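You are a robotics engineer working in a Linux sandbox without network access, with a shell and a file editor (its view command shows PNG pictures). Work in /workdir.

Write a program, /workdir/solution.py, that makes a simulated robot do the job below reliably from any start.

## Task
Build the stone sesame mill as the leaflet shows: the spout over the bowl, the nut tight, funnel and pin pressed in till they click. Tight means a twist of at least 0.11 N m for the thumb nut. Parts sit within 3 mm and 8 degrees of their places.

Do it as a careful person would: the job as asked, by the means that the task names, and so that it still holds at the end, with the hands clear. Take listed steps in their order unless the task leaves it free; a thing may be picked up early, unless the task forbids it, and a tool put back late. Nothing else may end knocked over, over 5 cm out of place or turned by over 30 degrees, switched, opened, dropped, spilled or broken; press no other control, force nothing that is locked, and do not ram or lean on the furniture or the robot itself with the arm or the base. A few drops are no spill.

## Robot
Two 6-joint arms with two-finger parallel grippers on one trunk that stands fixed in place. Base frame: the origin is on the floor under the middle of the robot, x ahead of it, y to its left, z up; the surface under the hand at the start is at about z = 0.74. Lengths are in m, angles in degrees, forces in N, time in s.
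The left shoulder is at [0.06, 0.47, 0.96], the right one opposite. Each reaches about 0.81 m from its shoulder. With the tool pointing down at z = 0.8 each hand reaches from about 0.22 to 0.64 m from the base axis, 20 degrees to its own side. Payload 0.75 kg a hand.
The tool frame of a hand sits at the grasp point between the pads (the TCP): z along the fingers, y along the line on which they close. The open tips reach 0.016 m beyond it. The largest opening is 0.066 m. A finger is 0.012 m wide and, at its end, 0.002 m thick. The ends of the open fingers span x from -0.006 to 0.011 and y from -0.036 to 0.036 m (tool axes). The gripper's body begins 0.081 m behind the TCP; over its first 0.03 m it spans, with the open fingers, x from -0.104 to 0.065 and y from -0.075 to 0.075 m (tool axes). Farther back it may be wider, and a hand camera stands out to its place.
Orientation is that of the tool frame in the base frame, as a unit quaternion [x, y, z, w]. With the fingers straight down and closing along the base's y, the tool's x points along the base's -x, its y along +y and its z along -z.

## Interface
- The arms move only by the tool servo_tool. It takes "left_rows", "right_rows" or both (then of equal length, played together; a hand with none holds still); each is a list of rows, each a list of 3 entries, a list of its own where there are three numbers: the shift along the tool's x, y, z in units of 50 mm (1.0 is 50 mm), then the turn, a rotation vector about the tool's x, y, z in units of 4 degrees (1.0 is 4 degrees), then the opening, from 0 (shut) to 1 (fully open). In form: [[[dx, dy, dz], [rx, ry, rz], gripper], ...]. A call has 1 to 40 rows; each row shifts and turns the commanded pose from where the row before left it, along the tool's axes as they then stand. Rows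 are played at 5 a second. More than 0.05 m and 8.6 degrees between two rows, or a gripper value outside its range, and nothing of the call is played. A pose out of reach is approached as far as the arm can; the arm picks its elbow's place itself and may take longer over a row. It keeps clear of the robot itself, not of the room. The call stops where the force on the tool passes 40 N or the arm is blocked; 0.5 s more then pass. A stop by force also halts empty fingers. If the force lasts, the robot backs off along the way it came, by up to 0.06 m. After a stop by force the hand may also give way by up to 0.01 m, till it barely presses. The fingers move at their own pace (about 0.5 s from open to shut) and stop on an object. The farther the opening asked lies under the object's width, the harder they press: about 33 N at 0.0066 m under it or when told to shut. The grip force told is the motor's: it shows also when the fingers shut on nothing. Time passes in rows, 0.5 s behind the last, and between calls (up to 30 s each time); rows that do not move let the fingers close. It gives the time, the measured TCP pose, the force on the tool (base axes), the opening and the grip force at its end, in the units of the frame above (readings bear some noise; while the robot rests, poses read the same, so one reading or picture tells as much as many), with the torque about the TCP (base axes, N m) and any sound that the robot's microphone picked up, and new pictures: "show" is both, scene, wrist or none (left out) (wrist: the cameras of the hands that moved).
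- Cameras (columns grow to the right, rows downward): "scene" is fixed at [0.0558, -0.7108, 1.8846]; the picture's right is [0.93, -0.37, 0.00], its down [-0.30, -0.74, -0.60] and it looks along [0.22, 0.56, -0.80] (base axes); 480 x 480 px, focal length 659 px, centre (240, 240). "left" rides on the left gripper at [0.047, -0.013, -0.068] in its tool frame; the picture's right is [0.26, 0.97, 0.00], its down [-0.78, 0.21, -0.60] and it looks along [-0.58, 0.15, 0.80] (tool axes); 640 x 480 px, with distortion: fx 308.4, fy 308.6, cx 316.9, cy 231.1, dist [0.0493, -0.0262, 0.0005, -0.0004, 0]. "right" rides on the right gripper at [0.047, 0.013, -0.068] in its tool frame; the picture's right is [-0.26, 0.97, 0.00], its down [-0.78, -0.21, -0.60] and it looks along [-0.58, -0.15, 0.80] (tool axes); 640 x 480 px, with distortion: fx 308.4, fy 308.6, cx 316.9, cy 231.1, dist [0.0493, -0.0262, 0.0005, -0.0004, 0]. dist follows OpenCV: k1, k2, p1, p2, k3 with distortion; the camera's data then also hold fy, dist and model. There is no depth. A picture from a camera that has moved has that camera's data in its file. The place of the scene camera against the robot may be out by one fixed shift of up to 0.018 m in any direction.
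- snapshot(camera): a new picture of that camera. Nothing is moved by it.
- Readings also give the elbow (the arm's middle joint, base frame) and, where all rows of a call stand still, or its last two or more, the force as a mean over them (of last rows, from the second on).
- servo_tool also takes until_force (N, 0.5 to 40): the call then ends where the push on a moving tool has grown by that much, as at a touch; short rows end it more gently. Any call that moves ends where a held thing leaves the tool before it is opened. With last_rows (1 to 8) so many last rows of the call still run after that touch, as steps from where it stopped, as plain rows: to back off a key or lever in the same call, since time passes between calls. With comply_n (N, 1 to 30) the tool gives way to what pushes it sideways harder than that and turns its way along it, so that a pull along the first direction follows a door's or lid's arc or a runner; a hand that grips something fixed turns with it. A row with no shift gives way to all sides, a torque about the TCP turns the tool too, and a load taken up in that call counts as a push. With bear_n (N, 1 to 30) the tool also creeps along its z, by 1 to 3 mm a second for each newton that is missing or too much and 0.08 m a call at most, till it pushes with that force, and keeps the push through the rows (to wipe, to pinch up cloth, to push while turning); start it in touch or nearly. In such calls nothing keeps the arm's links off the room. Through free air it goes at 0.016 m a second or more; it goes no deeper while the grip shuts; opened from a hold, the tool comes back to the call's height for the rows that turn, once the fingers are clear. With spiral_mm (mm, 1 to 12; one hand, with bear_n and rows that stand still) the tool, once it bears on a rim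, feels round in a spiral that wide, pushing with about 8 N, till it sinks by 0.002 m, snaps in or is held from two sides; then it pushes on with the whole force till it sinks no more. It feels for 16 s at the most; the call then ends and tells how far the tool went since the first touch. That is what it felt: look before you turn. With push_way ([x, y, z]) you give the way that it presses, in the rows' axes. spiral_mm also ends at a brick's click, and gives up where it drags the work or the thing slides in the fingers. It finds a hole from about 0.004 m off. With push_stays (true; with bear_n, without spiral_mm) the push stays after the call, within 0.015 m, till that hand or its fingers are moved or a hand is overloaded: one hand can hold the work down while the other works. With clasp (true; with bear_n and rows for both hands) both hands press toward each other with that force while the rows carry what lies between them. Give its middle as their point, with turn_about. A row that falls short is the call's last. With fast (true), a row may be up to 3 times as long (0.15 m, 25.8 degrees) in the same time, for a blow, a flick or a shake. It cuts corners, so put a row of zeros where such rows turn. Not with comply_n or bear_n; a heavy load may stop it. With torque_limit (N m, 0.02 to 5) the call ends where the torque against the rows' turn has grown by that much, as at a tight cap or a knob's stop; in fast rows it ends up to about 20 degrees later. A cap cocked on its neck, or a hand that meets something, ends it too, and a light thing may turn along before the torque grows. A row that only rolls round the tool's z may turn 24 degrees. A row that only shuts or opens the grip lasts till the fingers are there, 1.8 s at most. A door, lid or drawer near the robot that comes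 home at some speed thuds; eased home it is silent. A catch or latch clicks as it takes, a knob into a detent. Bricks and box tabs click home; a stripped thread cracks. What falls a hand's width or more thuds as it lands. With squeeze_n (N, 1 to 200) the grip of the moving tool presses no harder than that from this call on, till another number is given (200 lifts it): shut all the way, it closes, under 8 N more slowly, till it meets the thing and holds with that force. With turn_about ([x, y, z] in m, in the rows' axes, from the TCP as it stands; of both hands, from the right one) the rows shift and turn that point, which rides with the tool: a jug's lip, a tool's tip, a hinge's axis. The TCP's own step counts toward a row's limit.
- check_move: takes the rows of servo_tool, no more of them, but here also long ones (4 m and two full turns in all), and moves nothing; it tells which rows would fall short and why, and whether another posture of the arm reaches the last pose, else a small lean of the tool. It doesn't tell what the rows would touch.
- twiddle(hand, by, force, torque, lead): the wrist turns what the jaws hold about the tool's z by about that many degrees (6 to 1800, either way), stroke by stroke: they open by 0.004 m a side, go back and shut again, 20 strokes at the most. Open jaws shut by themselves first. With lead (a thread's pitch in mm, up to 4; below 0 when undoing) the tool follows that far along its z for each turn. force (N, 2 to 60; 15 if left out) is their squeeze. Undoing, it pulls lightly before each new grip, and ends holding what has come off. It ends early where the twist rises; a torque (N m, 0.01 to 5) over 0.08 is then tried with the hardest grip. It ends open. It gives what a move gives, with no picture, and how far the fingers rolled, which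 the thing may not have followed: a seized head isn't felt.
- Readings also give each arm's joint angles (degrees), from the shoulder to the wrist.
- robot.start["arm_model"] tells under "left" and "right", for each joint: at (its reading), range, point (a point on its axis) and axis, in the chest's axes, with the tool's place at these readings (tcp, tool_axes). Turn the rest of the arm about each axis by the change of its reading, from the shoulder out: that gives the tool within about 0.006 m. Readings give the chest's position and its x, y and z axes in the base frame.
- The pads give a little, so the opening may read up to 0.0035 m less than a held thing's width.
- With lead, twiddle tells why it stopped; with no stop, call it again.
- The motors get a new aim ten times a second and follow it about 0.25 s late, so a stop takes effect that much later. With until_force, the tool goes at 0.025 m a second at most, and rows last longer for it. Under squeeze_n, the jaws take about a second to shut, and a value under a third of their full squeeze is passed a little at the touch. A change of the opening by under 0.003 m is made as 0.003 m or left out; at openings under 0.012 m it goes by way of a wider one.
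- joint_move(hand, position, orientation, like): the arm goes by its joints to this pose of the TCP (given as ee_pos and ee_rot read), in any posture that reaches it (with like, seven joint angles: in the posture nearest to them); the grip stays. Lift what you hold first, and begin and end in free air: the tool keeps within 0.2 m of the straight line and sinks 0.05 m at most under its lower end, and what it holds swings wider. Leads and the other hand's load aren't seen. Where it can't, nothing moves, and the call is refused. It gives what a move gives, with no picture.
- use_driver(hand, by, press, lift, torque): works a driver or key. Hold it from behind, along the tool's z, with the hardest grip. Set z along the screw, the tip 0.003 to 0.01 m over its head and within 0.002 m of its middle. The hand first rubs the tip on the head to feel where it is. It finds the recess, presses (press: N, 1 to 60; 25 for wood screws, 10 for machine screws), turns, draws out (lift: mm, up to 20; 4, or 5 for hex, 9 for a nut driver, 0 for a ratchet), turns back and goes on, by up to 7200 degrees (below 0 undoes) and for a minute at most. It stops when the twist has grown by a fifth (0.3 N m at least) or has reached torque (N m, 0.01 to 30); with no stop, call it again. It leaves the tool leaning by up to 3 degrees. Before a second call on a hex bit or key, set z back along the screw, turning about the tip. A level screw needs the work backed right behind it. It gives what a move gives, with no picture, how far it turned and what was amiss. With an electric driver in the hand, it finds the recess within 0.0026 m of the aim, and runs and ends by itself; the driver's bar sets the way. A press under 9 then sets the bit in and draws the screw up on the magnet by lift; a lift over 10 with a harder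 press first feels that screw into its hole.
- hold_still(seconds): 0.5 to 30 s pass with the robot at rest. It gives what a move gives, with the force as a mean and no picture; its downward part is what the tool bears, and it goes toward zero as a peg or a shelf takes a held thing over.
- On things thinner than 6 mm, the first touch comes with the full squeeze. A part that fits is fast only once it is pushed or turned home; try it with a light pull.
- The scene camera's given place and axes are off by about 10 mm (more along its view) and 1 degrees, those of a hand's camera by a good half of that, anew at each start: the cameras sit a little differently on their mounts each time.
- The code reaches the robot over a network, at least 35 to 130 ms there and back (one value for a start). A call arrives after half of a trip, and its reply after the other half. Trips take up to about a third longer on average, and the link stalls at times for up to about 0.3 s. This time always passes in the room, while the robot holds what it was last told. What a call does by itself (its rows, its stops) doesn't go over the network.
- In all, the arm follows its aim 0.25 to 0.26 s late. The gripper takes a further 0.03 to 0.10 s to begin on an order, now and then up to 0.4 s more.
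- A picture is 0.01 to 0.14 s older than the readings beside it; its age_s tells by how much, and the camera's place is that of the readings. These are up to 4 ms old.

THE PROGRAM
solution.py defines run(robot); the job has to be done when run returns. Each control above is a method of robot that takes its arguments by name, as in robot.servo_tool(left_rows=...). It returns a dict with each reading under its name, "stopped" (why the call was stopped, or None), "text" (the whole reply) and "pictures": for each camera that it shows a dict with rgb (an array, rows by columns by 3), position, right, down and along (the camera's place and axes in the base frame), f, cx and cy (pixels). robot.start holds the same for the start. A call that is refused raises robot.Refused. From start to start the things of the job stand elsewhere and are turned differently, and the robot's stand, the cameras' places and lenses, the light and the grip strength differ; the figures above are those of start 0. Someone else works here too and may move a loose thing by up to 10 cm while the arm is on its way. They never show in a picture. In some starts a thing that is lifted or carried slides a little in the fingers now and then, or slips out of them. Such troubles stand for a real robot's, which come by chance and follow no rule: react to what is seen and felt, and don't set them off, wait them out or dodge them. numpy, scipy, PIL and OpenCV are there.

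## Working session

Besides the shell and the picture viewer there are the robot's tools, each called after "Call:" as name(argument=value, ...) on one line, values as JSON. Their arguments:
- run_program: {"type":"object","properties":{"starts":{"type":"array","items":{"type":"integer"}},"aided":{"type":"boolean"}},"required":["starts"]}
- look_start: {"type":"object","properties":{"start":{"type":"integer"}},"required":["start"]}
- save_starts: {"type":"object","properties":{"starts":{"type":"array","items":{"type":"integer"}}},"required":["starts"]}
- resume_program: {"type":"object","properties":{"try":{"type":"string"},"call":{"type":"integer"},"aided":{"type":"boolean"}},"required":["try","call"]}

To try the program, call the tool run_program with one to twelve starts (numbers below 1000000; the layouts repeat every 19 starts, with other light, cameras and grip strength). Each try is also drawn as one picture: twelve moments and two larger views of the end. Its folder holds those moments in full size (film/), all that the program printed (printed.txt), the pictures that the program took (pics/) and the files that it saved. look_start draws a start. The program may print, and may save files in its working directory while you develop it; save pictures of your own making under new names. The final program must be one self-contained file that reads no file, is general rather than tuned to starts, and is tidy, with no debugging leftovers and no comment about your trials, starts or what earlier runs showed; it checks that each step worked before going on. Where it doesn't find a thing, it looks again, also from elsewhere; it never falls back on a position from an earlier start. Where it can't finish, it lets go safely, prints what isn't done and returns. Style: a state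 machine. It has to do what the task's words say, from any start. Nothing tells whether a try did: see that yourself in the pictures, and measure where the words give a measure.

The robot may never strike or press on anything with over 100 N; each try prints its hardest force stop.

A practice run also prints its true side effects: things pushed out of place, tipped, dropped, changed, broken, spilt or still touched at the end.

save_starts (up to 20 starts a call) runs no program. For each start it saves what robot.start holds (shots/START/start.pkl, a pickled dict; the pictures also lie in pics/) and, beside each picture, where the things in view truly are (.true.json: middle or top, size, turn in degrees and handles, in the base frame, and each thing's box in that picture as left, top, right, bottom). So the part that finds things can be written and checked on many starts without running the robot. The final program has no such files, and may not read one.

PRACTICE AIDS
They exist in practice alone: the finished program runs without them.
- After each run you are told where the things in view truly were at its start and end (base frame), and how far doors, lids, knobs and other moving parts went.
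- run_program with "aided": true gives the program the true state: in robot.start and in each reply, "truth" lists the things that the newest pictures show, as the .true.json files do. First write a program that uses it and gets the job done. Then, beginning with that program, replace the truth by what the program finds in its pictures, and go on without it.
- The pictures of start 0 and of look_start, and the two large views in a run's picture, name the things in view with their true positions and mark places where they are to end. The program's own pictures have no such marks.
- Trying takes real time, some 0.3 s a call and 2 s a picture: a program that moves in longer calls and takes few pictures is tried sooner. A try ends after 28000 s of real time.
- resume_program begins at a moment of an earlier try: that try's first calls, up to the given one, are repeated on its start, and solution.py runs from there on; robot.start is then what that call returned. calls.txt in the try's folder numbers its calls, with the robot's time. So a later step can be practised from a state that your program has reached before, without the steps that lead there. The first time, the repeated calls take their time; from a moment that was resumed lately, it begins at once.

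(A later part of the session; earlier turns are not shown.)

View /workdir/w/t0.png

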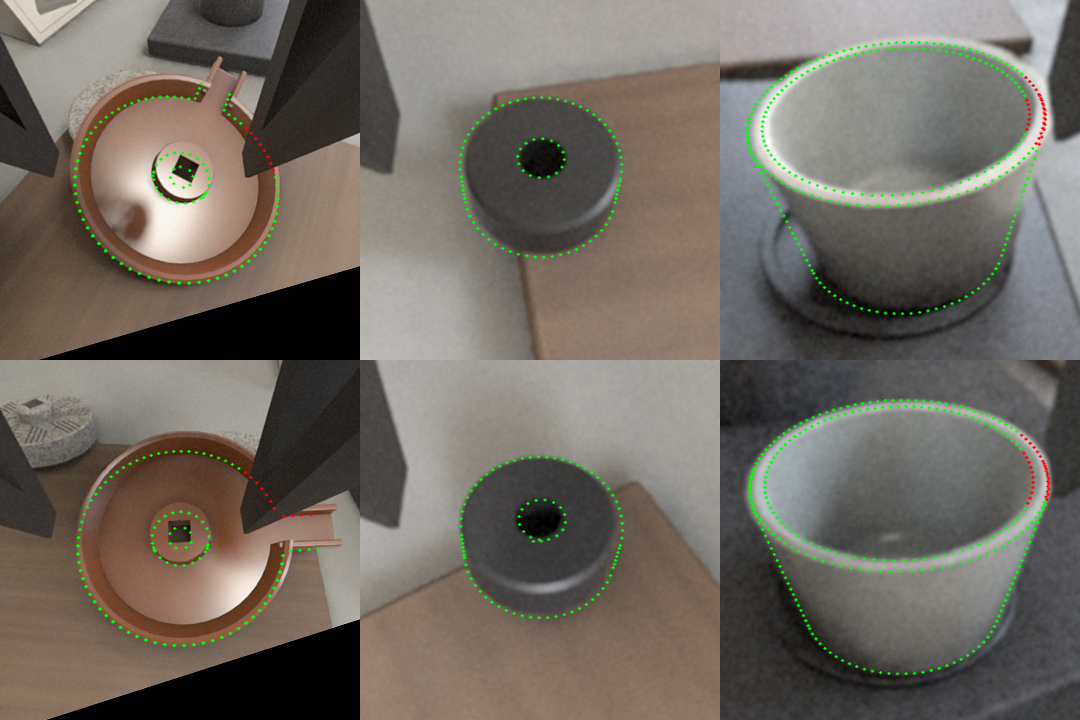

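```bash
cd /workdir; wc -l src/*.py; cat src/80_build.py
```

```text
    32 src/00_head.py
   131 src/10_geom.py
   148 src/20_arm.py
    82 src/30_view.py
   114 src/35_calib.py
   108 src/40_shape.py
    78 src/42_parts.py
   142 src/45_fit.py
   220 src/50_find.py
   124 src/55_scene.py
   236 src/60_plan.py
   118 src/70_work.py
   495 src/80_build.py
  2028 total
# ---------------------------------------------------------------- the job

@dataclass(frozen=True)
class Seat:
    """Where a part belongs: on which thing and how far along that one's x and z. From `entry` above that place
    it slides on, and its opening catches within `play`; from `ready` above it, it needs no more carrying (all in mm)."""
    on: Kind
    x: float
    z: float
    entry: float
    play: float
    ready: float = 3.5


# In the leaflet's order. The base's x, and the runner's once it is on, point toward the bowl.
SEATS = {bowl: Seat(base, 110, 22, 4, 2.5), pan: Seat(base, 0, 66, 106, 3.5), bed: Seat(base, 0, 80, 92, 3.5),
         runner: Seat(base, 0, 104, 68, 3.2), collar: Seat(runner, 0, 42, 26, 3.0), nut: Seat(runner, 0, 54, 14, 1.8, 10.5),
         funnel: Seat(runner, -36, 16.3, 12, 1.8, 8.5), pin: Seat(runner, 36, 16.1, 12, 1.8, 8.5), grip: Seat(pin, 0, 16, 40, 2.2)}
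THREAD_PITCH, TIGHT = 1.25 * MM, 0.11
PUSHES = (4, 8, 11, 14, 17, 20, 23, 26)
PATIENCE = 7
# Where to try in turn, in units of a seat's play: along the hand camera's line of sight and across it.
PROBES = [(0, 0), (0, 0), (1, 0), (-1, 0), (0, 1), (0, -1), (2, 0), (-2, 0), (1, 1), (-1, -1), (1, -1), (-1, 1)]


class State(Enum):
    SURVEY = auto()
    FIND_MILL = auto()
    CHOOSE = auto()
    LOCATE = auto()
    PLAN = auto()
    AIM = auto()
    PICK = auto()
    CARRY = auto()
    ENTER = auto()
    LOWER = auto()
    PRESS = auto()
    RELEASE = auto()
    ALIGN = auto()
    TIGHTEN = auto()
    VERIFY = auto()
    RECOVER = auto()
    FINISH = auto()


class Builder(Worker):
    """The state machine. Each state is the method of its name and returns the next state."""

    def __init__(self, robot):
        super().__init__(robot)
        self.robot, self.built, self.troubles, self.mill_moved = robot, [], Counter(), False
        self.kind, self.move, self.arm = None, None, self.arms[0]
        self.alignments, self.clicks_before, self.tight, self.complaint = 0, 0, False, ""

    def run(self, state=State.SURVEY):
        while state is not None:
            plog(state.name, self.kind.name if self.kind else '', 'n', self.robot.n, 't %.0f' % (time.time() - T0))  # DEV
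            checkpoint(self, state)  # DEV
            try:
                state = getattr(self, state.name.lower())()
            except (Trouble, self.robot.Refused) as trouble:
                plog('TROUBLE', trouble)  # DEV
                self.troubles[self.kind] += 1
                self.complaint = str(trouble)
                state = None if state is State.FINISH else State.RECOVER

    # ---- helpers

    def clicked(self):
        """Whether a click was heard since the part was brought to its seat."""
        return sum(arm.clicks for arm in self.arms) > self.clicks_before

    def seat(self, kind):
        seat = SEATS[kind]
        return self.scene.poses[seat.on] @ upright([seat.x * MM, 0, seat.z * MM])

    def turned_by(self, kind):
        """How far a part is turned about the vertical from the way it belongs."""
        return wrapped(bearing(self.seat(kind).R.T @ self.scene.poses[kind].R[:, 0]), kind.period)

    def shift_mill(self, kind, pose):
        """Puts one piece of the mill at a pose in the scene, and with it the rest. The runner turns by itself."""
        poses = self.scene.poses
        change, shift = pose @ poses[kind].inverse(), pose.p - poses[kind].p
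        for piece in [base] + self.built:
            rides = kind is base or (kind is runner and piece in (funnel, pin, grip))
            poses[piece] = change @ poses[piece] if rides else poses[piece].moved(shift)
        poses[kind] = pose

    def find_base(self, views):
        """Finds the base in pictures of the whole table; returns close ones of it."""
        self.scene.poses.setdefault(base, upright([0, 0, 0]))
        fit = Finder(views, {}).find(base, self.scene.table)
        if fit is None:
            raise Trouble("the base isn't found")
        self.shift_mill(base, fit.pose)
        spindle = fit.pose.place([0, 0, 0.11])
        return [view for arm in self.arms[::-1] for view in self.look(arm, spindle, 0.19, [(-35, 15), (0, 32), (35, 15)])]

    def watch_mill(self):
        """Makes sure that the idle hand's camera still shows the base in its place."""
        fit = self.refit(base, [self.partner(self.arm).snapshot()], freedom(3, 1, 0.2, 2))
        self.mill_moved = not convincing(base, fit) or np.linalg.norm(fit.pose.p - self.scene.poses[base].p) > 6 * MM
        if self.mill_moved:
            raise Trouble("the base isn't where it was")

    def holding(self):
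        return self.move is not None and self.move.held is not None and self.move.arm.width > 4 * MM

    def check_hold(self):
        """Measures how the part lies in the fingers, where it may have slid."""
        arm, taken = self.move.arm, self.move.taken
        if not self.holding():
            raise Trouble(f"the {self.kind.name} has left the fingers")
        view = arm.snapshot()

        def fit_from(guess, slide, tip, searches):
            spread = np.diag(np.r_[np.array([slide, 0.8, slide]) * MM, np.radians([0.8, tip, 0.8])])
            return fit_shape(self.kind.shape, guess, [(view, arm.camera_mount())], np.c_[spread, np.r_[0, 0, 0, 0.04 * guess.axis]], (), searches)

        fit, slid = fit_from(taken, 0.8, 1.5, 1), fit_from(taken, 4, 9, 2)
        plog('   in hand sup %.2f/%.2f' % (fit.support, slid.support), (taken.p * 1e3).round(1), 'moved', ((fit.pose.p - taken.p) * 1e3).round(1), turn_of(fit.pose.R @ taken.R.T).round(1), 'wide', ((slid.pose.p - taken.p) * 1e3).round(1), turn_of(slid.pose.R @ taken.R.T).round(1), 'w %.1f' % (arm.width * 1e3))  # DEV
        if slid.support > fit.support + 0.08:
            self.move.taken, fit = slid.pose, slid
        KEEP.append((self.kind, view.tool @ fit.pose, [view]))  # DEV
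        self.move.held = fit.pose

    def height(self):
        """How far the held part is above its goal."""
        return ((self.move.arm.pose @ self.move.held).p - self.move.goal.p)[2]

    def above(self, height):
        """The tool pose that holds the part so far above its goal."""
        way = self.move.goal.axis if self.move.to_seat else UP
        return self.move.goal.moved(height * way) @ self.move.held.inverse()

    def wiggle(self, height):
        """Rocks the part about its axis and round a small circle while leading it down to a height."""
        phases = np.linspace(0, 2 * np.pi, 25)
        sways = [upright(about_z(np.degrees(3 * phase)) @ [1.5 * MM * np.sin(phase / 2), 0, height], 4 * np.sin(2 * phase))
                 for phase in phases]
        self.move.arm.follow([self.move.arm.joints_for(self.move.goal @ sway @ self.move.held.inverse()) for sway in sways])

    def reach_for(self, kind, arm, grasp, hold):
        """Brings the open fingers to a part where it sits on the mill. The pin may lean while it is loose."""
        pose, self.arm, arm.opening = self.scene.poses[kind], arm, hold.opening
        self.travel(arm, arm.joints_for((pose @ grasp).moved(0.04 * UP)))
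        fit = self.refit(kind, [arm.snapshot()], freedom(1, 1.5, 4 if kind is pin else 0.1, 0.1), 2)
        if not convincing(kind, fit, expected=True):
            raise Trouble(f"the {kind.name} isn't where it was")
        self.scene.poses[kind] = Pose(fit.pose.place(4 * MM * UP) - 4 * MM * UP, pose.R)
        arm.come_down(self.scene.poses[kind] @ grasp, (1.2 if hold.plunge else 1.8) * MM)

    def withstands(self, postures):
        """Turns the held nut through the postures; whether it stopped the hand with well over the twist asked for."""
        try:
            self.arm.follow(postures, push=1.5, torque_limit=1.6 * TIGHT)
        except Stopped:
            return not re.search("force on the tool|left the tool|blocked", self.arm.reply["stopped"] or "blocked")
        return False

    def let_go(self, rise=0.04):
        self.arm.load = 0.0
        if not self.arm.opening:
            self.arm.grip(self.arm.width + 0.0123)
        self.arm.glide(self.arm.pose.moved(rise * UP), rest=0)

    def securing(self):
        """The state that follows once the part is on its seat."""
        if self.kind is nut and not self.tight:
            return State.TIGHTEN
        return State.PRESS if self.kind in PRESSES and not self.clicked() else State.VERIFY

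    def inspect_seat(self):
        """The part's pose if it is on its seat or has got stuck above it, else None."""
        kind, seat, entry = self.kind, self.seat(self.kind), SEATS[self.kind].entry * MM
        views = self.close_ups = self.look_at(self.arm, kind, seat.moved(0.3 * entry * UP), 20)
        fit = max((fit_shape(kind.shape, seat.moved(height * UP), in_room(views), freedom(1.5, 3, 2, 2), self.others(kind, seat))
                   for height in np.arange(0, entry, 6 * MM)), key=lambda fit: fit.support)
        plog('   on seat sup %.2f' % fit.support, ((fit.pose.p - seat.p) * 1e3).round(1), 'tilt %.1f' % angle_between(fit.pose.axis, UP))  # DEV
        KEEP.append((kind, fit.pose, views))  # DEV
        if not convincing(kind, fit, expected=True):
            return None
        return oriented(kind, fit.pose, in_room(views), self.others(kind, seat)) if kind.period else squared(kind, fit.pose)

    def put_aside(self):
        """Changes the move so that it ends where the part was taken, or on free ground."""
        origin = self.scene.poses[self.kind]
        places = itertools.chain([origin] * int(self.scene.hover(self.kind, origin) < 5 * MM), self.planner.stopovers(self.kind))
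        move = next(filter(None, (self.planner.leaving(self.kind, self.move, place) for place in places)), None)
        self.move = replace(move or replace(self.move, goal=origin), to_seat=False)
        return State.CARRY

    # ---- states

    def survey(self):
        """Calibrates the arms from pictures of the table and finds the things on it."""
        scene, views = self.scene, self.overview()
        calibrate(self.arms, views, 10)
        miss, _ = calibrate(self.arms, views, 0.7)
        if miss > 0.6:
            raise Trouble("the pictures don't agree with each other")
        for arm in self.arms:
            arm.cast = colour_cast([view for view in views if view.arm is arm])
        scene.map_table(Mosaic(views, TABLE_TOP, CELL))
        close = self.find_base(views)
        _, marks = calibrate(self.arms, views + close, 0.7)
        self.shift_mill(base, self.refit(base, close, freedom(2, 2, 0.3, 1), 2).pose)
        scene.map_clutter(marks)
        dumpviews('survey.pkl', self.arms, views + close, points=marks)  # DEV
        finder = Finder(views, {})
        for kind in FIXED[1:] + LOOSE:
            finder.boards = scene.boards
            fit = finder.find(kind, scene.room_for(kind))
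            plog('   find', kind.name, finder.log, TRUTH.get(TN.get(kind), {}).get('centre'))  # DEV
            if fit is not None:
                scene.poses[kind] = squared(kind, fit.pose)
        return State.CHOOSE

    def find_mill(self):
        close = self.find_base(self.overview())
        fit = self.refit(base, close, freedom(2, 1, 0.2, 1), 2)
        if not convincing(base, fit):
            raise Trouble("the base isn't found")
        self.shift_mill(base, fit.pose)
        self.mill_moved = False
        return State.CHOOSE

    def choose(self):
        self.kind, self.move = next((kind for kind in SEATS if kind not in self.built), None), None
        if self.kind is None or self.troubles[self.kind] > PATIENCE:
            return State.FINISH
        return State.FIND_MILL if self.mill_moved else State.LOCATE

    def locate(self):
        """Finds out just how the part lies, wherever it has got to."""
        kind, last, seat, pose = self.kind, self.scene.poses.get(self.kind), self.seat(self.kind), None
        if last is not None and np.hypot(*(last.p - seat.p)[:2]) < 0.02:
            pose = self.inspect_seat()
            if pose is not None and (pose.p - seat.p)[2] < SEATS[kind].ready * MM:
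                self.scene.poses[kind] = pose
                return self.securing()
        elif last is not None:
            pose = self.inspect(kind, last, self.move and self.move.arm)
        if pose is None:
            self.scene.poses.pop(kind, None)
            pose = self.search(kind, last and middle_of(kind, last))
        if pose is None:
            self.scene.poses[kind] = seat
            raise Trouble(f"the {kind.name} isn't found")
        self.scene.poses[kind] = pose
        return State.PLAN

    def plan(self):
        """Chooses arm and grasp. An arm grasps best what it has seen itself."""
        self.planner.whim = 0.1 * self.troubles[self.kind]
        again, self.move = self.move is not None, self.planner.move(self.kind, self.seat(self.kind))
        if self.move is None:
            raise Trouble(f"no grasp takes the {self.kind.name} to its place")
        plog('   move %.1f' % self.move.worth, self.move.arm.side, self.move.to_seat, 'lean %.0f' % angle_between(self.move.grasp.axis, -UP), (self.move.grasp.p * 1e3).round(1))  # DEV
        self.arm = self.move.arm
        if self.close_ups[0].arm is not self.arm and not again:
            return State.LOCATE
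        return State.AIM if self.move.to_seat else State.PICK

    def aim(self):
        """Measures the seat with the camera of the hand that will bring the part."""
        kind, move, carrier = self.kind, self.move, SEATS[self.kind].on
        spin = self.seat(kind).inverse() @ move.goal
        fit = self.refit(carrier, self.look_at(move.arm, carrier, self.scene.poses[carrier], 18),
                         freedom(2, 1, 1.5 if carrier is pin else 0.2, 4 if carrier is runner else 1), 2)
        if not convincing(carrier, fit, expected=True):
            self.mill_moved = True
            raise Trouble(f"the {carrier.name} isn't where it was")
        self.shift_mill(carrier, fit.pose)
        move.goal = self.seat(kind) @ spin
        plog('   runner turned by %.1f' % self.turned_by(runner)) if carrier is runner else None  # DEV
        if kind in PRESSES and abs(self.turned_by(runner)) > 2.5 + 0.1 * self.alignments and not self.troubles[kind]:
            return State.ALIGN
        return State.PICK

    def pick(self):
        kind, move, hold = self.kind, self.move, HOLDS[self.kind]
        arm, pose = move.arm, self.scene.poses[kind]
        rise, arm.opening = self.planner.rise(kind, pose), hold.opening
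        self.travel(arm, arm.joints_for((pose @ move.grasp).moved((rise + 0.012) * UP)))
        self.watch_mill()
        arm.glide((pose @ move.grasp).moved(0.032 * UP))
        arm.learn(0.55)
        view = arm.snapshot()
        fit = self.refit(kind, [view], freedom(1.5, 0.7, 0.5, 1))
        if not convincing(kind, fit) or np.linalg.norm(fit.pose.p - pose.p) > 4 * MM:
            raise Trouble(f"the {kind.name} isn't where it was")
        views = [view] + [seen for seen in self.close_ups if seen.arm is arm and np.linalg.norm(fit.pose.p - pose.p) < 2 * MM]
        tool = self.refit(kind, views, freedom(1.5, 0.7, 0.5, 2)).pose @ move.grasp
        arm.come_down(tool, 1.8 * MM)
        view = arm.snapshot()
        taken = view.tool.inverse() @ self.refit(kind, [view] + views, freedom(1.5, 0.7, 0.5, 2)).pose
        arm.grip(0.0, hold.squeeze)
        st(arm, 'shut')  # DEV
        if not max(hold.width - 8 * MM, 4 * MM) < arm.width < hold.width + 4 * MM:
            raise Trouble(f"the fingers missed the {kind.name}")
        move.held = move.taken = taken.moved([0, -taken.place(move.grasp.p * UP)[1], 0])
        arm.load = hold.weight
        arm.glide(tool.moved(rise * UP), rest=2)
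        self.check_hold()
        return State.CARRY

    def carry(self):
        """Brings the part over its goal."""
        kind, arm = self.kind, self.move.arm
        rise = self.planner.rise(kind, self.move.goal) + 0.008
        self.travel(arm, arm.joints_for(self.above(rise)), kind, self.move.held)
        st(arm, 'over')  # DEV
        self.check_hold()
        if not self.move.to_seat:
            return State.LOWER
        self.watch_mill()
        return State.ENTER

    def enter(self):
        """Feels for the seat's opening, a little to one side after another, till the part slides on."""
        kind, move, arm = self.kind, self.move, self.move.arm
        entry, play, goal = SEATS[kind].entry * MM, SEATS[kind].play * MM, move.goal
        self.clicks_before = sum(arm.clicks for arm in self.arms)
        sight = about_z(bearing(goal.p - (arm.pose @ arm.camera_mount()).p))
        for along, across in PROBES:
            move.goal = goal.moved(sight @ [along * play, across * play, 0])
            arm.come_down(self.above(entry + 5 * MM), 0.7 * play)
            arm.glide(self.above(max(entry - 8 * MM, -3 * MM)), step=0.003, push=1.5)
            st(arm, 'probe %d %d h %.1f' % (along, across, self.height() * 1e3))  # DEV
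            if self.height() < max(entry - 3.8 * MM, 1.5 * MM):
                return State.RELEASE if kind is nut else State.LOWER
            arm.glide(self.above(entry + 0.03))
            self.check_hold()
        move.goal = goal
        raise Trouble(f"the {kind.name} doesn't go on")

    def lower(self):
        """Leads the part down till it rests, rocking it where it catches."""
        arm, stuck = self.move.arm, 0
        ready = (SEATS[self.kind].ready if self.move.to_seat else Seat.ready) * MM
        while self.height() > (ready - 0.5 * MM if stuck else 1 * MM) and stuck < 3:
            before = self.height()
            if stuck and self.move.to_seat:
                self.wiggle(max(before - 0.016, ready - 0.0115))
            else:
                arm.glide(self.above(max(before - 0.022, ready - 0.0085)), step=0.004)
            stuck = stuck + 1 if before - self.height() < 2 * MM else 0
            st(arm, 'h %.1f stuck %d' % (self.height() * 1e3, stuck))  # DEV
        return State.RELEASE

    def release(self):
        kind, move, arm = self.kind, self.move, self.move.arm
        place = Pose(self.seat(kind).p, move.goal.R) if move.to_seat else move.goal
        self.scene.poses[kind] = place.moved(max(self.height(), 0) * UP)
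        arm.load = 0.0
        arm.relax(self.above(self.height() - 1 * MM))
        st(arm, 'eased')  # DEV
        move.held = None
        self.let_go(self.planner.rise(kind, move.goal))
        return self.securing() if move.to_seat else State.CHOOSE

    def align(self):
        """Turns the runner by its boss toward where the hole for the pin faces the bowl."""
        self.alignments += 1
        if self.alignments > 14:
            raise Trouble("the runner stone doesn't turn")
        pose, (arm, run) = self.scene.poses[runner], self.planner.stroke(runner)
        span = 10 * (len(run.p) - 1)
        angle = np.clip(self.turned_by(runner), -span, span)
        grasp = run[round((span - angle) / 20)]
        self.reach_for(runner, arm, grasp, HOLDS[runner])
        arm.grip(0.0, 20)
        arc = [self.scene.poses[runner] @ upright([0, 0, 0], -part) for part in np.linspace(0, angle, int(abs(angle) / 5) + 2)]
        arm.follow([arm.joints_for(step @ grasp) for step in arc], twist=-0.1 * np.sign(angle), rest=2)
        st(arm, 'aligned by %.1f' % angle)  # DEV
        self.scene.poses[runner] = pose
        self.shift_mill(runner, Pose(pose.p, arc[-1].R))
        self.let_go()
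        return State.VERIFY if self.kind is runner else State.PLAN

    def press(self):
        """Sets a stiff arm on the part, holds it upright and pushes harder and harder till it clicks."""
        kind, hold = self.kind, PRESSES[self.kind]
        self.scene.poses[kind] = Pose(self.scene.poses[kind].p, self.seat(kind).R)
        arm, grasp = self.planner.pressing(kind)
        plog('   pressing', arm.side, 'lean %.0f' % angle_between(grasp.axis, -UP), arm.joints_for(self.scene.poses[self.kind] @ grasp).round(0))  # DEV
        self.reach_for(kind, arm, grasp, hold)
        tool = self.scene.poses[kind] @ grasp
        if hold.squeeze:
            arm.grip(0.0, hold.squeeze)
            fit = self.refit(kind, [arm.snapshot()], freedom(1, 1, 4, 0.1), 2)
            if convincing(kind, fit):
                tool = arm.pose.turned(swing(fit.pose.axis, UP), fit.pose.place(4 * MM * UP))
        tool = tool.moved(-hold.plunge * UP)
        arm.glide(tool, step=0.002)
        for push in PUSHES:
            sunk = (tool.p - arm.pose.p)[2]
            if self.clicked() or sunk > 0.012 or np.hypot(*arm.lag[:2]) > 5.5 * MM or arm.reply[arm.side + "_force"][2] > 31:
                break
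            sways = [about_z(phase) @ [1.5 * MM, 0, 0] for phase in range(0, 360, 45) if push > 16] + [np.zeros(3)]
            arm.follow([arm.joints_for(tool.moved(sway - max(sunk, 0) * UP)) for sway in sways], push=push, rest=2)
            st(arm, 'push %d sunk %.1f' % (push, sunk * 1e3))  # DEV
        arm.relax(arm.pose)
        self.let_go()
        if not self.clicked():
            raise Trouble(f"the {kind.name} doesn't click")
        return State.VERIFY

    def tighten(self):
        """Runs the nut down stroke by stroke till it twice stops the hand.

        The fingers slip on the nut before the mill turns along; their squeeze is raised only as far as is needed.
        """
        arm, run = self.planner.stroke(nut)
        self.reach_for(nut, arm, run[0], HOLDS[nut])
        plog('   stroke', arm.side, len(run.p))  # DEV
        pose, floor = self.scene.poses[nut], self.seat(nut).p[2]
        squeeze, step, due = 8.0, THREAD_PITCH * (len(run.p) - 1) / len(HEADINGS), pose.p[2] + 1.5 * MM
        while squeeze < 45:
            height = min(pose.p[2], due) - floor
            squeeze = 8 if height > 5.5 * MM else max(11, squeeze * (1.15 if height < 1.2 * MM else 1))
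            postures = arm.joints_for(pose @ run)
            arm.grip(0.0, squeeze)
            if self.withstands(list(postures)) and height < 4 * MM:
                st(arm, 'first stop')  # DEV
                self.tight = self.withstands([arm.joints_for(arm.pose.turned(about_z(-angle), pose.p)) for angle in range(1, 11)])
            st(arm, 'stroke h %.2f tight %d squeeze %.0f grip %s yaw %s' % (height * 1e3, self.tight, squeeze, arm.reply[arm.side + '_finger_force'], TRUTH.get('thumb nut', {}).get('yaw')))  # DEV
            if self.tight:
                self.let_go()
                return State.VERIFY
            arm.grip(HOLDS[nut].opening)
            reached = np.abs(postures - arm.q).sum(1).argmin()
            sunk = step * reached / (len(postures) - 1)
            pose, due = pose.moved(-sunk * UP * (pose.p[2] > floor)), due - max(sunk, step / 2)
            arm.follow(list(arm.joints_for(pose @ run))[reached::-1], rest=2)
            arm.learn(0.4)
            self.scene.poses[nut] = pose
            seen = self.refit(nut, [arm.snapshot()], freedom(0.6, 1.2, 0.1, 0.1))
            if not convincing(nut, seen, expected=True):
                raise Trouble("the thumb nut isn't on the spindle")
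            pose = pose.moved(0.4 * (seen.pose.p - pose.p) * UP)
        raise Trouble("the thumb nut doesn't come tight")

    def verify(self):
        """Looks whether the part sits in its place."""
        kind, seat = self.kind, self.seat(self.kind)
        self.scene.poses[kind] = Pose(seat.p, self.scene.poses[kind].R) if kind is runner else seat
        views = self.look_at(self.arm, kind, seat, 25)
        fit = self.refit(kind, views, freedom(1.5, 3, 3 if kind in (pin, grip) else 1.5, 3), 2)
        truth_rel(self, [kind, runner] if kind in (nut, funnel, pin, grip) else [kind])  # DEV
        if not convincing(kind, fit, expected=True) or np.linalg.norm(fit.pose.p - seat.p) > 3.5 * MM:
            raise Trouble(f"the {kind.name} isn't in its place")
        if kind is runner:
            seen = oriented(kind, fit.pose, in_room(views), self.others(kind, seat))
            self.scene.poses[kind] = seat @ upright([0, 0, 0], bearing(seat.R.T @ seen.R[:, 0]))
            plog('   turned by %.1f' % self.turned_by(runner), 'flecks %.3f' % fleck_depth(seen, in_room(views)))  # DEV
            if abs(self.turned_by(runner)) > 1.6 + 0.2 * self.alignments:
                return State.ALIGN
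        if kind is pin:
            self.scene.poses[kind] = Pose(seat.p, fit.pose.R)
        self.built.append(kind)
        return State.CHOOSE

    def recover(self):
        """Gets the hand clear after a trouble, putting down what it holds, and takes the step up again."""
        kind, move, arm = self.kind, self.move, self.arm
        if kind is None or self.troubles[kind] > PATIENCE + 4:
            return State.FINISH if self.troubles[kind] > PATIENCE else State.SURVEY
        if self.holding():
            arm.glide(arm.pose.moved(self.planner.rise(kind, arm.pose @ move.held) * UP))
            return self.put_aside() if move.to_seat else State.CARRY
        if move is not None and move.held is not None:
            lost, move.held = arm.pose @ move.held, None
            self.scene.poses[kind] = lost.moved(-self.scene.hover(kind, lost) * UP)
        if not arm.opening or self.scene.clearance(arm.tool_at([arm.q]), hand_cloud(arm.width))[0] < 0.015:
            self.let_go()
        return State.CHOOSE

    def finish(self):
        """Sets down whatever is still held, gets the hands clear and tells what is left undone."""
        missing = [kind.name for kind in SEATS if kind not in self.built]
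        if missing:
            print(f"Not done: {', '.join(missing)}. The last trouble: {self.complaint}.")
        if self.holding():
            drop = self.scene.hover(self.kind, self.arm.pose @ self.move.held)
            with suppress(Stopped):
                self.arm.glide(self.arm.pose.moved(-drop * UP), until_force=15)
            self.let_go()
        for arm in self.arms:
            self.park(arm)
        truth_rel(self, list(SEATS))  # DEV
```

```bash
cd /workdir; cat src/00_head.py src/10_geom.py src/20_arm.py src/30_view.py
```

```text
"""Builds the stone sesame mill.

Lengths are in metres and angles in degrees. Poses are in the robot's base frame
unless a name says otherwise.
"""
import copy
import itertools
import re
from collections import Counter
from contextlib import suppress
from dataclasses import dataclass, replace
from enum import Enum, auto
from functools import cached_property

import cv2
import numpy as np
from scipy import ndimage
from scipy.linalg import block_diag
from scipy.spatial.transform import Rotation

MM = 0.001
UP = np.array([0.0, 0.0, 1.0])


class Trouble(Exception):
    """A step did not go as planned; the state machine decides what follows."""


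class Stopped(Trouble):
    """The robot ended a move early."""


# ---------------------------------------------------------------- geometry

def unit(v):
    v = np.asarray(v, float)
    return v / np.maximum(np.linalg.norm(v, axis=-1, keepdims=True), 1e-12)


def turn(rotation_vector):
    return cv2.Rodrigues(np.radians(np.asarray(rotation_vector, float)))[0]


def turn_of(matrix):
    return Rotation.from_matrix(matrix).as_rotvec(degrees=True)


def about(axis, angle):
    i, j, matrix = (axis + 1) % 3, (axis + 2) % 3, np.zeros(np.shape(angle) + (3, 3))
    matrix[..., axis, axis] = 1
    matrix[..., i, i] = matrix[..., j, j] = np.cos(np.radians(angle))
    matrix[..., j, i] = np.sin(np.radians(angle))
    matrix[..., i, j] = -matrix[..., j, i]
    return matrix


def about_y(angle):
    return about(1, angle)


def about_z(angle):
    return about(2, angle)


def bearing(v):
    return np.degrees(np.arctan2(v[..., 1], v[..., 0]))


def wrapped(angle, period=360.0):
    return (angle + period / 2) % period - period / 2


def angle_between(a, b):
    return np.degrees(np.arccos(np.clip(unit(a) @ unit(b), -1, 1)))


def swing(a, b):
    """The shortest rotation that takes direction a to direction b."""
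    axis = np.cross(a, b)
    if np.linalg.norm(axis) < 1e-9:
        axis = np.cross(a, [0.6, 0.8, 0.0])
    return turn(unit(axis) * angle_between(a, b))


@dataclass(frozen=True)
class Pose:
    """One pose, or a stack of them."""
    p: np.ndarray
    R: np.ndarray

    def __matmul__(self, other):
        return Pose(self.p + (self.R @ other.p[..., None])[..., 0], self.R @ other.R)

    def __getitem__(self, index):
        return Pose(self.p[index], self.R[index])

    @property
    def axis(self):
        return self.R[..., 2]

    def inverse(self):
        return Pose(-self.R.T @ self.p, self.R.T)

    def place(self, points):
        return np.asarray(points, float) @ self.R.swapaxes(-1, -2) + (self.p[:, None] if self.p.ndim > 1 else self.p)

    def local(self, points):
        return (np.asarray(points, float) - self.p) @ self.R

    def moved(self, shift):
        return Pose(self.p + shift, self.R)

    def turned(self, rotation, pivot):
        return Pose(pivot + rotation @ (self.p - pivot), rotation @ self.R)

    def toward(self, other, share):
        return Pose(self.p + share * (other.p - self.p), turn(share * turn_of(other.R @ self.R.T)) @ self.R)


def upright(position, yaw=0.0):
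    return Pose(np.array(position, float), about_z(yaw))


def leaning(heading, lean):
    """Tool axes whose fingers lean from straight down toward a heading, the camera behind them."""
    return about_z(heading) @ about_y(180.0 - lean)


# ---------------------------------------------------------------- arm kinematics
# Joint vectors: waist, upper arm from upright, elbow bend, forearm roll, wrist pitch, wrist roll.

SHOULDER = {"left": np.array([0.06, 0.47, 0.96]), "right": np.array([0.06, -0.47, 0.96])}
UPPER_ARM, FOREARM, HAND = 0.3059, 0.3000, 0.1997
JOINT_LOW = np.array([-120.0, -70.0, 17.0, -160.0, 14.0, -168.0])
JOINT_HIGH = np.array([120.0, 78.0, 158.0, 160.0, 120.0, 168.0])


def forward(side, q):
    waist, lift, bend, roll, pitch, spin = q.T
    upper, lower = about_z(waist) @ about_y(lift), about_z(waist) @ about_y(lift + bend)
    tool = lower @ about_z(roll) @ about_y(pitch) @ about_z(spin)
    return Pose(SHOULDER[side] + UPPER_ARM * upper[..., 2] + FOREARM * lower[..., 2] + HAND * tool[..., 2], tool)


def inverse(side, pose):
    x, y, z = (pose.p - HAND * pose.axis - SHOULDER[side]).T
    bend = np.arccos(np.clip((x * x + y * y + z * z - UPPER_ARM ** 2 - FOREARM ** 2) / (2 * UPPER_ARM * FOREARM), -1, 1))
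    lift = np.arctan2(np.hypot(x, y), z) - np.arctan2(FOREARM * np.sin(bend), UPPER_ARM + FOREARM * np.cos(bend))
    waist = np.arctan2(y, x)
    rest = about_y(-np.degrees(lift + bend)) @ about_z(-np.degrees(waist)) @ pose.R
    return np.degrees([waist, lift, bend, np.arctan2(rest[..., 1, 2], rest[..., 0, 2]),
                       np.arccos(np.clip(rest[..., 2, 2], -1, 1)), np.arctan2(rest[..., 2, 1], -rest[..., 2, 0])]).T


def jacobian(side, q):
    """Shift (m) and turn (radians) of the tool for one radian of each joint, a row for each joint."""
    pose, nudged = forward(side, q), forward(side, q + np.degrees(1e-5) * np.eye(6))
    return np.c_[nudged.p - pose.p, np.radians(turn_of(nudged.R @ pose.R.T))] / 1e-5


def joint_margin(q):
    """Degrees to the nearest limit, singular wrist or stretched elbow."""
    return np.minimum(q - JOINT_LOW, JOINT_HIGH - q).min(-1)
# ---------------------------------------------------------------- one arm

FULL_OPENING = 0.066
CAMERA_PLACE = {"left": np.array([0.0475, -0.0126, -0.0678]), "right": np.array([0.0475, 0.0126, -0.0678])}
MIRROR = {"left": np.ones(6), "right": np.array([-1, 1, 1, -1, 1, -1])}
STIFFNESS = np.array([43.0, 265.0, 227.0, 42.0, 37.0, 10.4])  # N m per radian
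FRICTION = np.array([0.13, 0.65, 0.28, 0.12, 0.12, 0.10])  # how far a joint trails its aim


def camera_axes(picture):
    axes = np.array([picture["right"], picture["down"], picture["along"]]).T
    return Rotation.from_matrix(axes).as_matrix()


class Arm:
    """Moves one arm in true coordinates, making up for its soft joints and their friction.

    `errors` holds six joint offsets, the camera's shift (mm) and turn on its mount, and the shoulder's
    shift (mm). `q` is the joint vector read and `goal` the one wanted; `aim` is the one commanded,
    which lies beyond it by the `sag` learnt so far and by the friction on each joint's `way`.
    """

    def __init__(self, robot, side):
        self.robot, self.side = robot, side
        self.errors, self.sag, self.way = np.zeros(15), np.zeros(6), np.zeros(6)
        self.opening, self.load, self.clicks, self.adrift, self.cast = FULL_OPENING, 0.0, 0, True, None
        self.read(robot.start)
        self.aim = self.goal = self.q
        picture, tool = robot.start["pictures"][side], forward(side, self.q)
        self.mount = Pose(CAMERA_PLACE[side], tool.R.T @ camera_axes(picture))
        self.picture_shift = picture["position"] - tool.place(self.mount.p)

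    def read(self, reply):
        """The joint readings tell the tool's turn best, the tool's reading its place."""
        self.reply = reply
        angles = np.array(reply[self.side + "_joint angles"])[[0, 1, 3, 4, 5, 6]] * MIRROR[self.side] * MIRROR["right"]
        self.q = inverse(self.side, Pose(np.array(reply[self.side + "_ee_pos"]), forward(self.side, angles).R))
        self.width = reply[self.side + "_gripper_width"]
        self.clicks += bool(re.search("heard:.*(snap|click)", reply["text"]))

    def tool_at(self, q, errors=None):
        errors = self.errors if errors is None else errors
        return forward(self.side, q + errors[:6]).moved(errors[12:] * MM)

    def camera_mount(self, errors=None):
        errors = self.errors if errors is None else errors
        return Pose(self.mount.p + errors[6:9] * MM, turn(errors[9:12]) @ self.mount.R)

    def joints_for(self, pose):
        return inverse(self.side, pose.moved(-self.errors[12:] * MM)) - self.errors[:6]

    @property
    def pose(self):
        return self.tool_at(self.q)

    @property
    def lag(self):
        """How far the tool is from where it is wanted."""
        return self.pose.p - self.tool_at(self.goal).p

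    def snapshot(self):
        return View(self, self.robot.snapshot(camera=self.side)["pictures"][self.side])

    def between(self, start, end):
        """Joint vectors on the straight way in joint space, close enough together to be rows."""
        for count in itertools.count(1):
            postures = np.linspace(start, end, count + 1)
            poses = forward(self.side, postures)
            turns = turn_of(poses.R[:-1].swapaxes(1, 2) @ poses.R[1:])
            if np.linalg.norm(np.diff(poses.p, axis=0), axis=1).max() < 0.048 and np.linalg.norm(turns, axis=1).max() < 8.3:
                return list(postures[1:])

    def send(self, aims, **options):
        poses = [forward(self.side, q) for q in [self.aim] + aims]
        steps = [a.inverse() @ b for a, b in zip(poses, poses[1:])]
        rows = [[(s.p / 0.05).tolist(), (turn_of(s.R) / 4).tolist(), self.opening / FULL_OPENING] for s in steps]
        self.read(self.robot.servo_tool(**{self.side + "_rows": rows}, **options))
        self.aim = self.q if self.reply["stopped"] else aims[-1]

    def play(self, aims, **options):
        """Sends joint aims as rows. Where they lead out of reach, the arm goes back the way it came."""
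        aims = [q for start, end in zip([self.aim] + aims, aims) for q in self.between(start, end)]
        for first in range(0, len(aims), 40):
            start, batch = self.aim, aims[first:first + 40]
            self.send(batch, **options)
            reason = self.reply["stopped"]
            if not reason and "out of reach" in self.reply["text"]:
                reason = "out of reach"
                self.send(batch[-2::-1] + [start])
            if reason:
                self.goal, self.adrift = self.q, True
                self.learn(1.0)
                raise Stopped(f"the {self.side} arm was stopped: {reason}")

    def give(self, q, push=0.0, twist=0.0):
        """How far the joints yield while the tool bears its load, pushes down (N) and twists about the vertical (N m)."""
        return np.degrees(jacobian(self.side, q) @ [0, 0, self.load - push, 0, 0, twist] / STIFFNESS)

    def follow(self, postures, rest=1, push=0.0, twist=0.0, **options):
        """Leads the joints through the postures, then rests for some rows."""
        aims, last = [], self.goal
        for q in postures:
            moving = np.abs(q - last) > 0.035
            self.way, last = np.where(moving, np.sign(q - last), self.way), np.where(moving, q, last)
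            aims.append(q + self.sag + self.way * FRICTION + self.give(q, push, twist))
        self.goal = postures[-1]
        self.play(aims + aims[-1:] * rest, **options)

    def learn(self, share=0.8):
        """Takes a share of what the joints miss their goal by as sag; only true in free air."""
        self.sag += share * (self.aim - self.q - self.way * FRICTION - self.give(self.goal) - self.sag)

    def glide(self, pose, step=0.008, **options):
        """Moves the tool on a straight line."""
        start = self.tool_at(self.goal)
        count = int(max(np.linalg.norm(pose.p - start.p) / step, np.linalg.norm(turn_of(pose.R @ start.R.T)) / 4)) + 1
        self.follow([self.joints_for(start.toward(pose, (k + 1) / count)) for k in range(count)], **options)

    def relax(self, pose):
        """Aims at a pose close to the present one without reversing the joints' friction."""
        self.goal = self.joints_for(pose)
        self.follow([self.goal])

    def come_down(self, pose, tolerance):
        """Lowers the tool to a pose in free air. Joints at rest stick, so the aim is corrected on the way."""
        for attempt in range(4):
            if attempt:
                self.glide(pose.moved(0.026 * UP), rest=0)
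            for height in (0.014, 0.0):
                self.glide(pose.moved(height * UP), step=0.004)
                self.learn(0.55)
                st(self, 'down %.0f' % (height * 1e3))  # DEV
            if np.hypot(*self.lag[:2]) < tolerance * (1 + attempt / 4) and abs(self.lag[2]) < (1.5 + attempt / 2) * MM:
                return

    def grip(self, opening, squeeze=200.0):
        self.opening = float(np.clip(opening, 0.0, FULL_OPENING))
        self.play([self.aim] * 4, squeeze_n=squeeze)

    def anchor(self):
        """Makes the commanded pose known again after a stop has changed it."""
        pose, self.adrift = forward(self.side, self.aim), False
        with suppress(self.robot.Refused):
            self.read(self.robot.joint_move(hand=self.side, position=pose.p.tolist(),
                                            orientation=Rotation.from_matrix(pose.R).as_quat().tolist()))
            self.sag = np.zeros(6)


# ---------------------------------------------------------------- pictures

# Cross-sections of one finger in mm: tool z, least and greatest x, inner and outer y from the pad's face.
FINGER = np.array([[16.5, -2.5, 9, 0, 2.5], [0, -7, 13.5, 0.5, 10], [-20, -13, 19.5, 2, 22],
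                   [-40, -19, 26, 3, 42], [-50, -22, 31, 4, 52], [-62, -26, 30, 5, 52]])


def finger_corners(width, depths):
    """Corners of both fingers' cross-sections at the given tool z (mm): finger, depth, corner, xyz."""
    x0, x1, y0, y1 = (np.interp(-depths, -FINGER[:, 0], column) for column in FINGER[:, 1:].T)
    corners = [(x0, y0), (x1, y0), (x0, y1), (x1 - 0.1 * (y1 - y0), y1)]
    one = np.stack([np.c_[x, y, depths] for x, y in corners], 1) * MM + [0, width / 2, 0]
    return np.stack([one, one * [1, -1, 1]])


class View:
    """A hand camera's picture with the lens distortion removed, and where it was taken."""

    def __init__(self, arm, picture):
        self.arm, self.width = arm, arm.width
        self.K = np.array([[picture["f"], 0, picture["cx"] - 0.5], [0, picture["fy"], picture["cy"] - 0.5], [0, 0, 1]])
        maps = cv2.initUndistortRectifyMap(self.K, np.array(picture["dist"]), None, self.K,
                                           picture["rgb"].shape[1::-1], cv2.CV_32FC1)
        self.rgb = cv2.remap(np.ascontiguousarray(picture["rgb"]), *maps, cv2.INTER_CUBIC,
                             borderMode=cv2.BORDER_REPLICATE)
        given = Pose(picture["position"] - arm.picture_shift, camera_axes(picture))
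        self.q = inverse(arm.side, given @ arm.mount.inverse())

    @property
    def tool(self):
        return self.arm.tool_at(self.q)

    @property
    def camera(self):
        return self.tool @ self.arm.camera_mount()

    def pixels(self, in_camera):
        depth = np.maximum(in_camera[..., 2:], 0.005)
        return in_camera[..., :2] / depth * self.K.diagonal()[:2] + self.K[:2, 2]

    def project(self, points):
        return self.pixels(self.camera.local(points))

    def finger_mask(self, margin):
        mask = np.zeros(self.rgb.shape[:2], np.uint8)
        depths = np.linspace(FINGER[0, 0], FINGER[-1, 0], 17)
        for finger in self.pixels(self.arm.camera_mount().local(finger_corners(self.width, depths))):
            for near, far in zip(finger, finger[1:]):
                cv2.fillConvexPoly(mask, cv2.convexHull(np.round(np.vstack([near, far])).astype(np.int32)), 1)
        return cv2.dilate(mask, np.ones((2 * margin + 1,) * 2, np.uint8)) > 0

    @cached_property
    def clear(self):
        """Pixels that show the room rather than the fingers or the rim left by the lens correction."""
        return np.pad(~self.finger_mask(3)[8:-8, 10:-10], ((8, 8), (10, 10)))

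    @cached_property
    def features(self):
        """Rays at unit depth and descriptors of the surface marks in the picture."""
        grey = cv2.cvtColor(self.rgb, cv2.COLOR_RGB2GRAY).astype(np.float32)
        detail = grey - cv2.GaussianBlur(grey, (0, 0), 12)
        even = detail / (np.sqrt(cv2.GaussianBlur(detail ** 2, (0, 0), 12)) + 6)
        sift = cv2.SIFT_create(1200, contrastThreshold=0.025, enable_precise_upscale=True)
        free = np.pad(~self.finger_mask(22)[12:-12, 12:-12], 12).astype(np.uint8)
        spots, descriptors = sift.detectAndCompute(np.clip(128 + 50 * even, 0, 255).astype(np.uint8), free)
        if not spots:
            return np.zeros((0, 2)), None
        rays = (np.array([spot.pt for spot in spots]) - self.K[:2, 2]) / self.K.diagonal()[:2]
        return rays, np.sqrt(descriptors / descriptors.sum(1, keepdims=True))

    def shows(self, pixels):
        column, row = np.moveaxis(np.clip(np.round(pixels), 0, np.array(self.rgb.shape[1::-1]) - 1).astype(int), -1, 0)
        return self.clear[row, column]


def sample(image, pixels):
    """Bilinear samples of an image at an array of pixel positions with at least two leading axes."""
    flat = pixels.reshape(len(pixels), -1, 2).astype(np.float32)
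    values = cv2.remap(image, flat, None, cv2.INTER_LINEAR, borderMode=cv2.BORDER_REPLICATE)
    return values.reshape(pixels.shape[:-1] + image.shape[2:])
```

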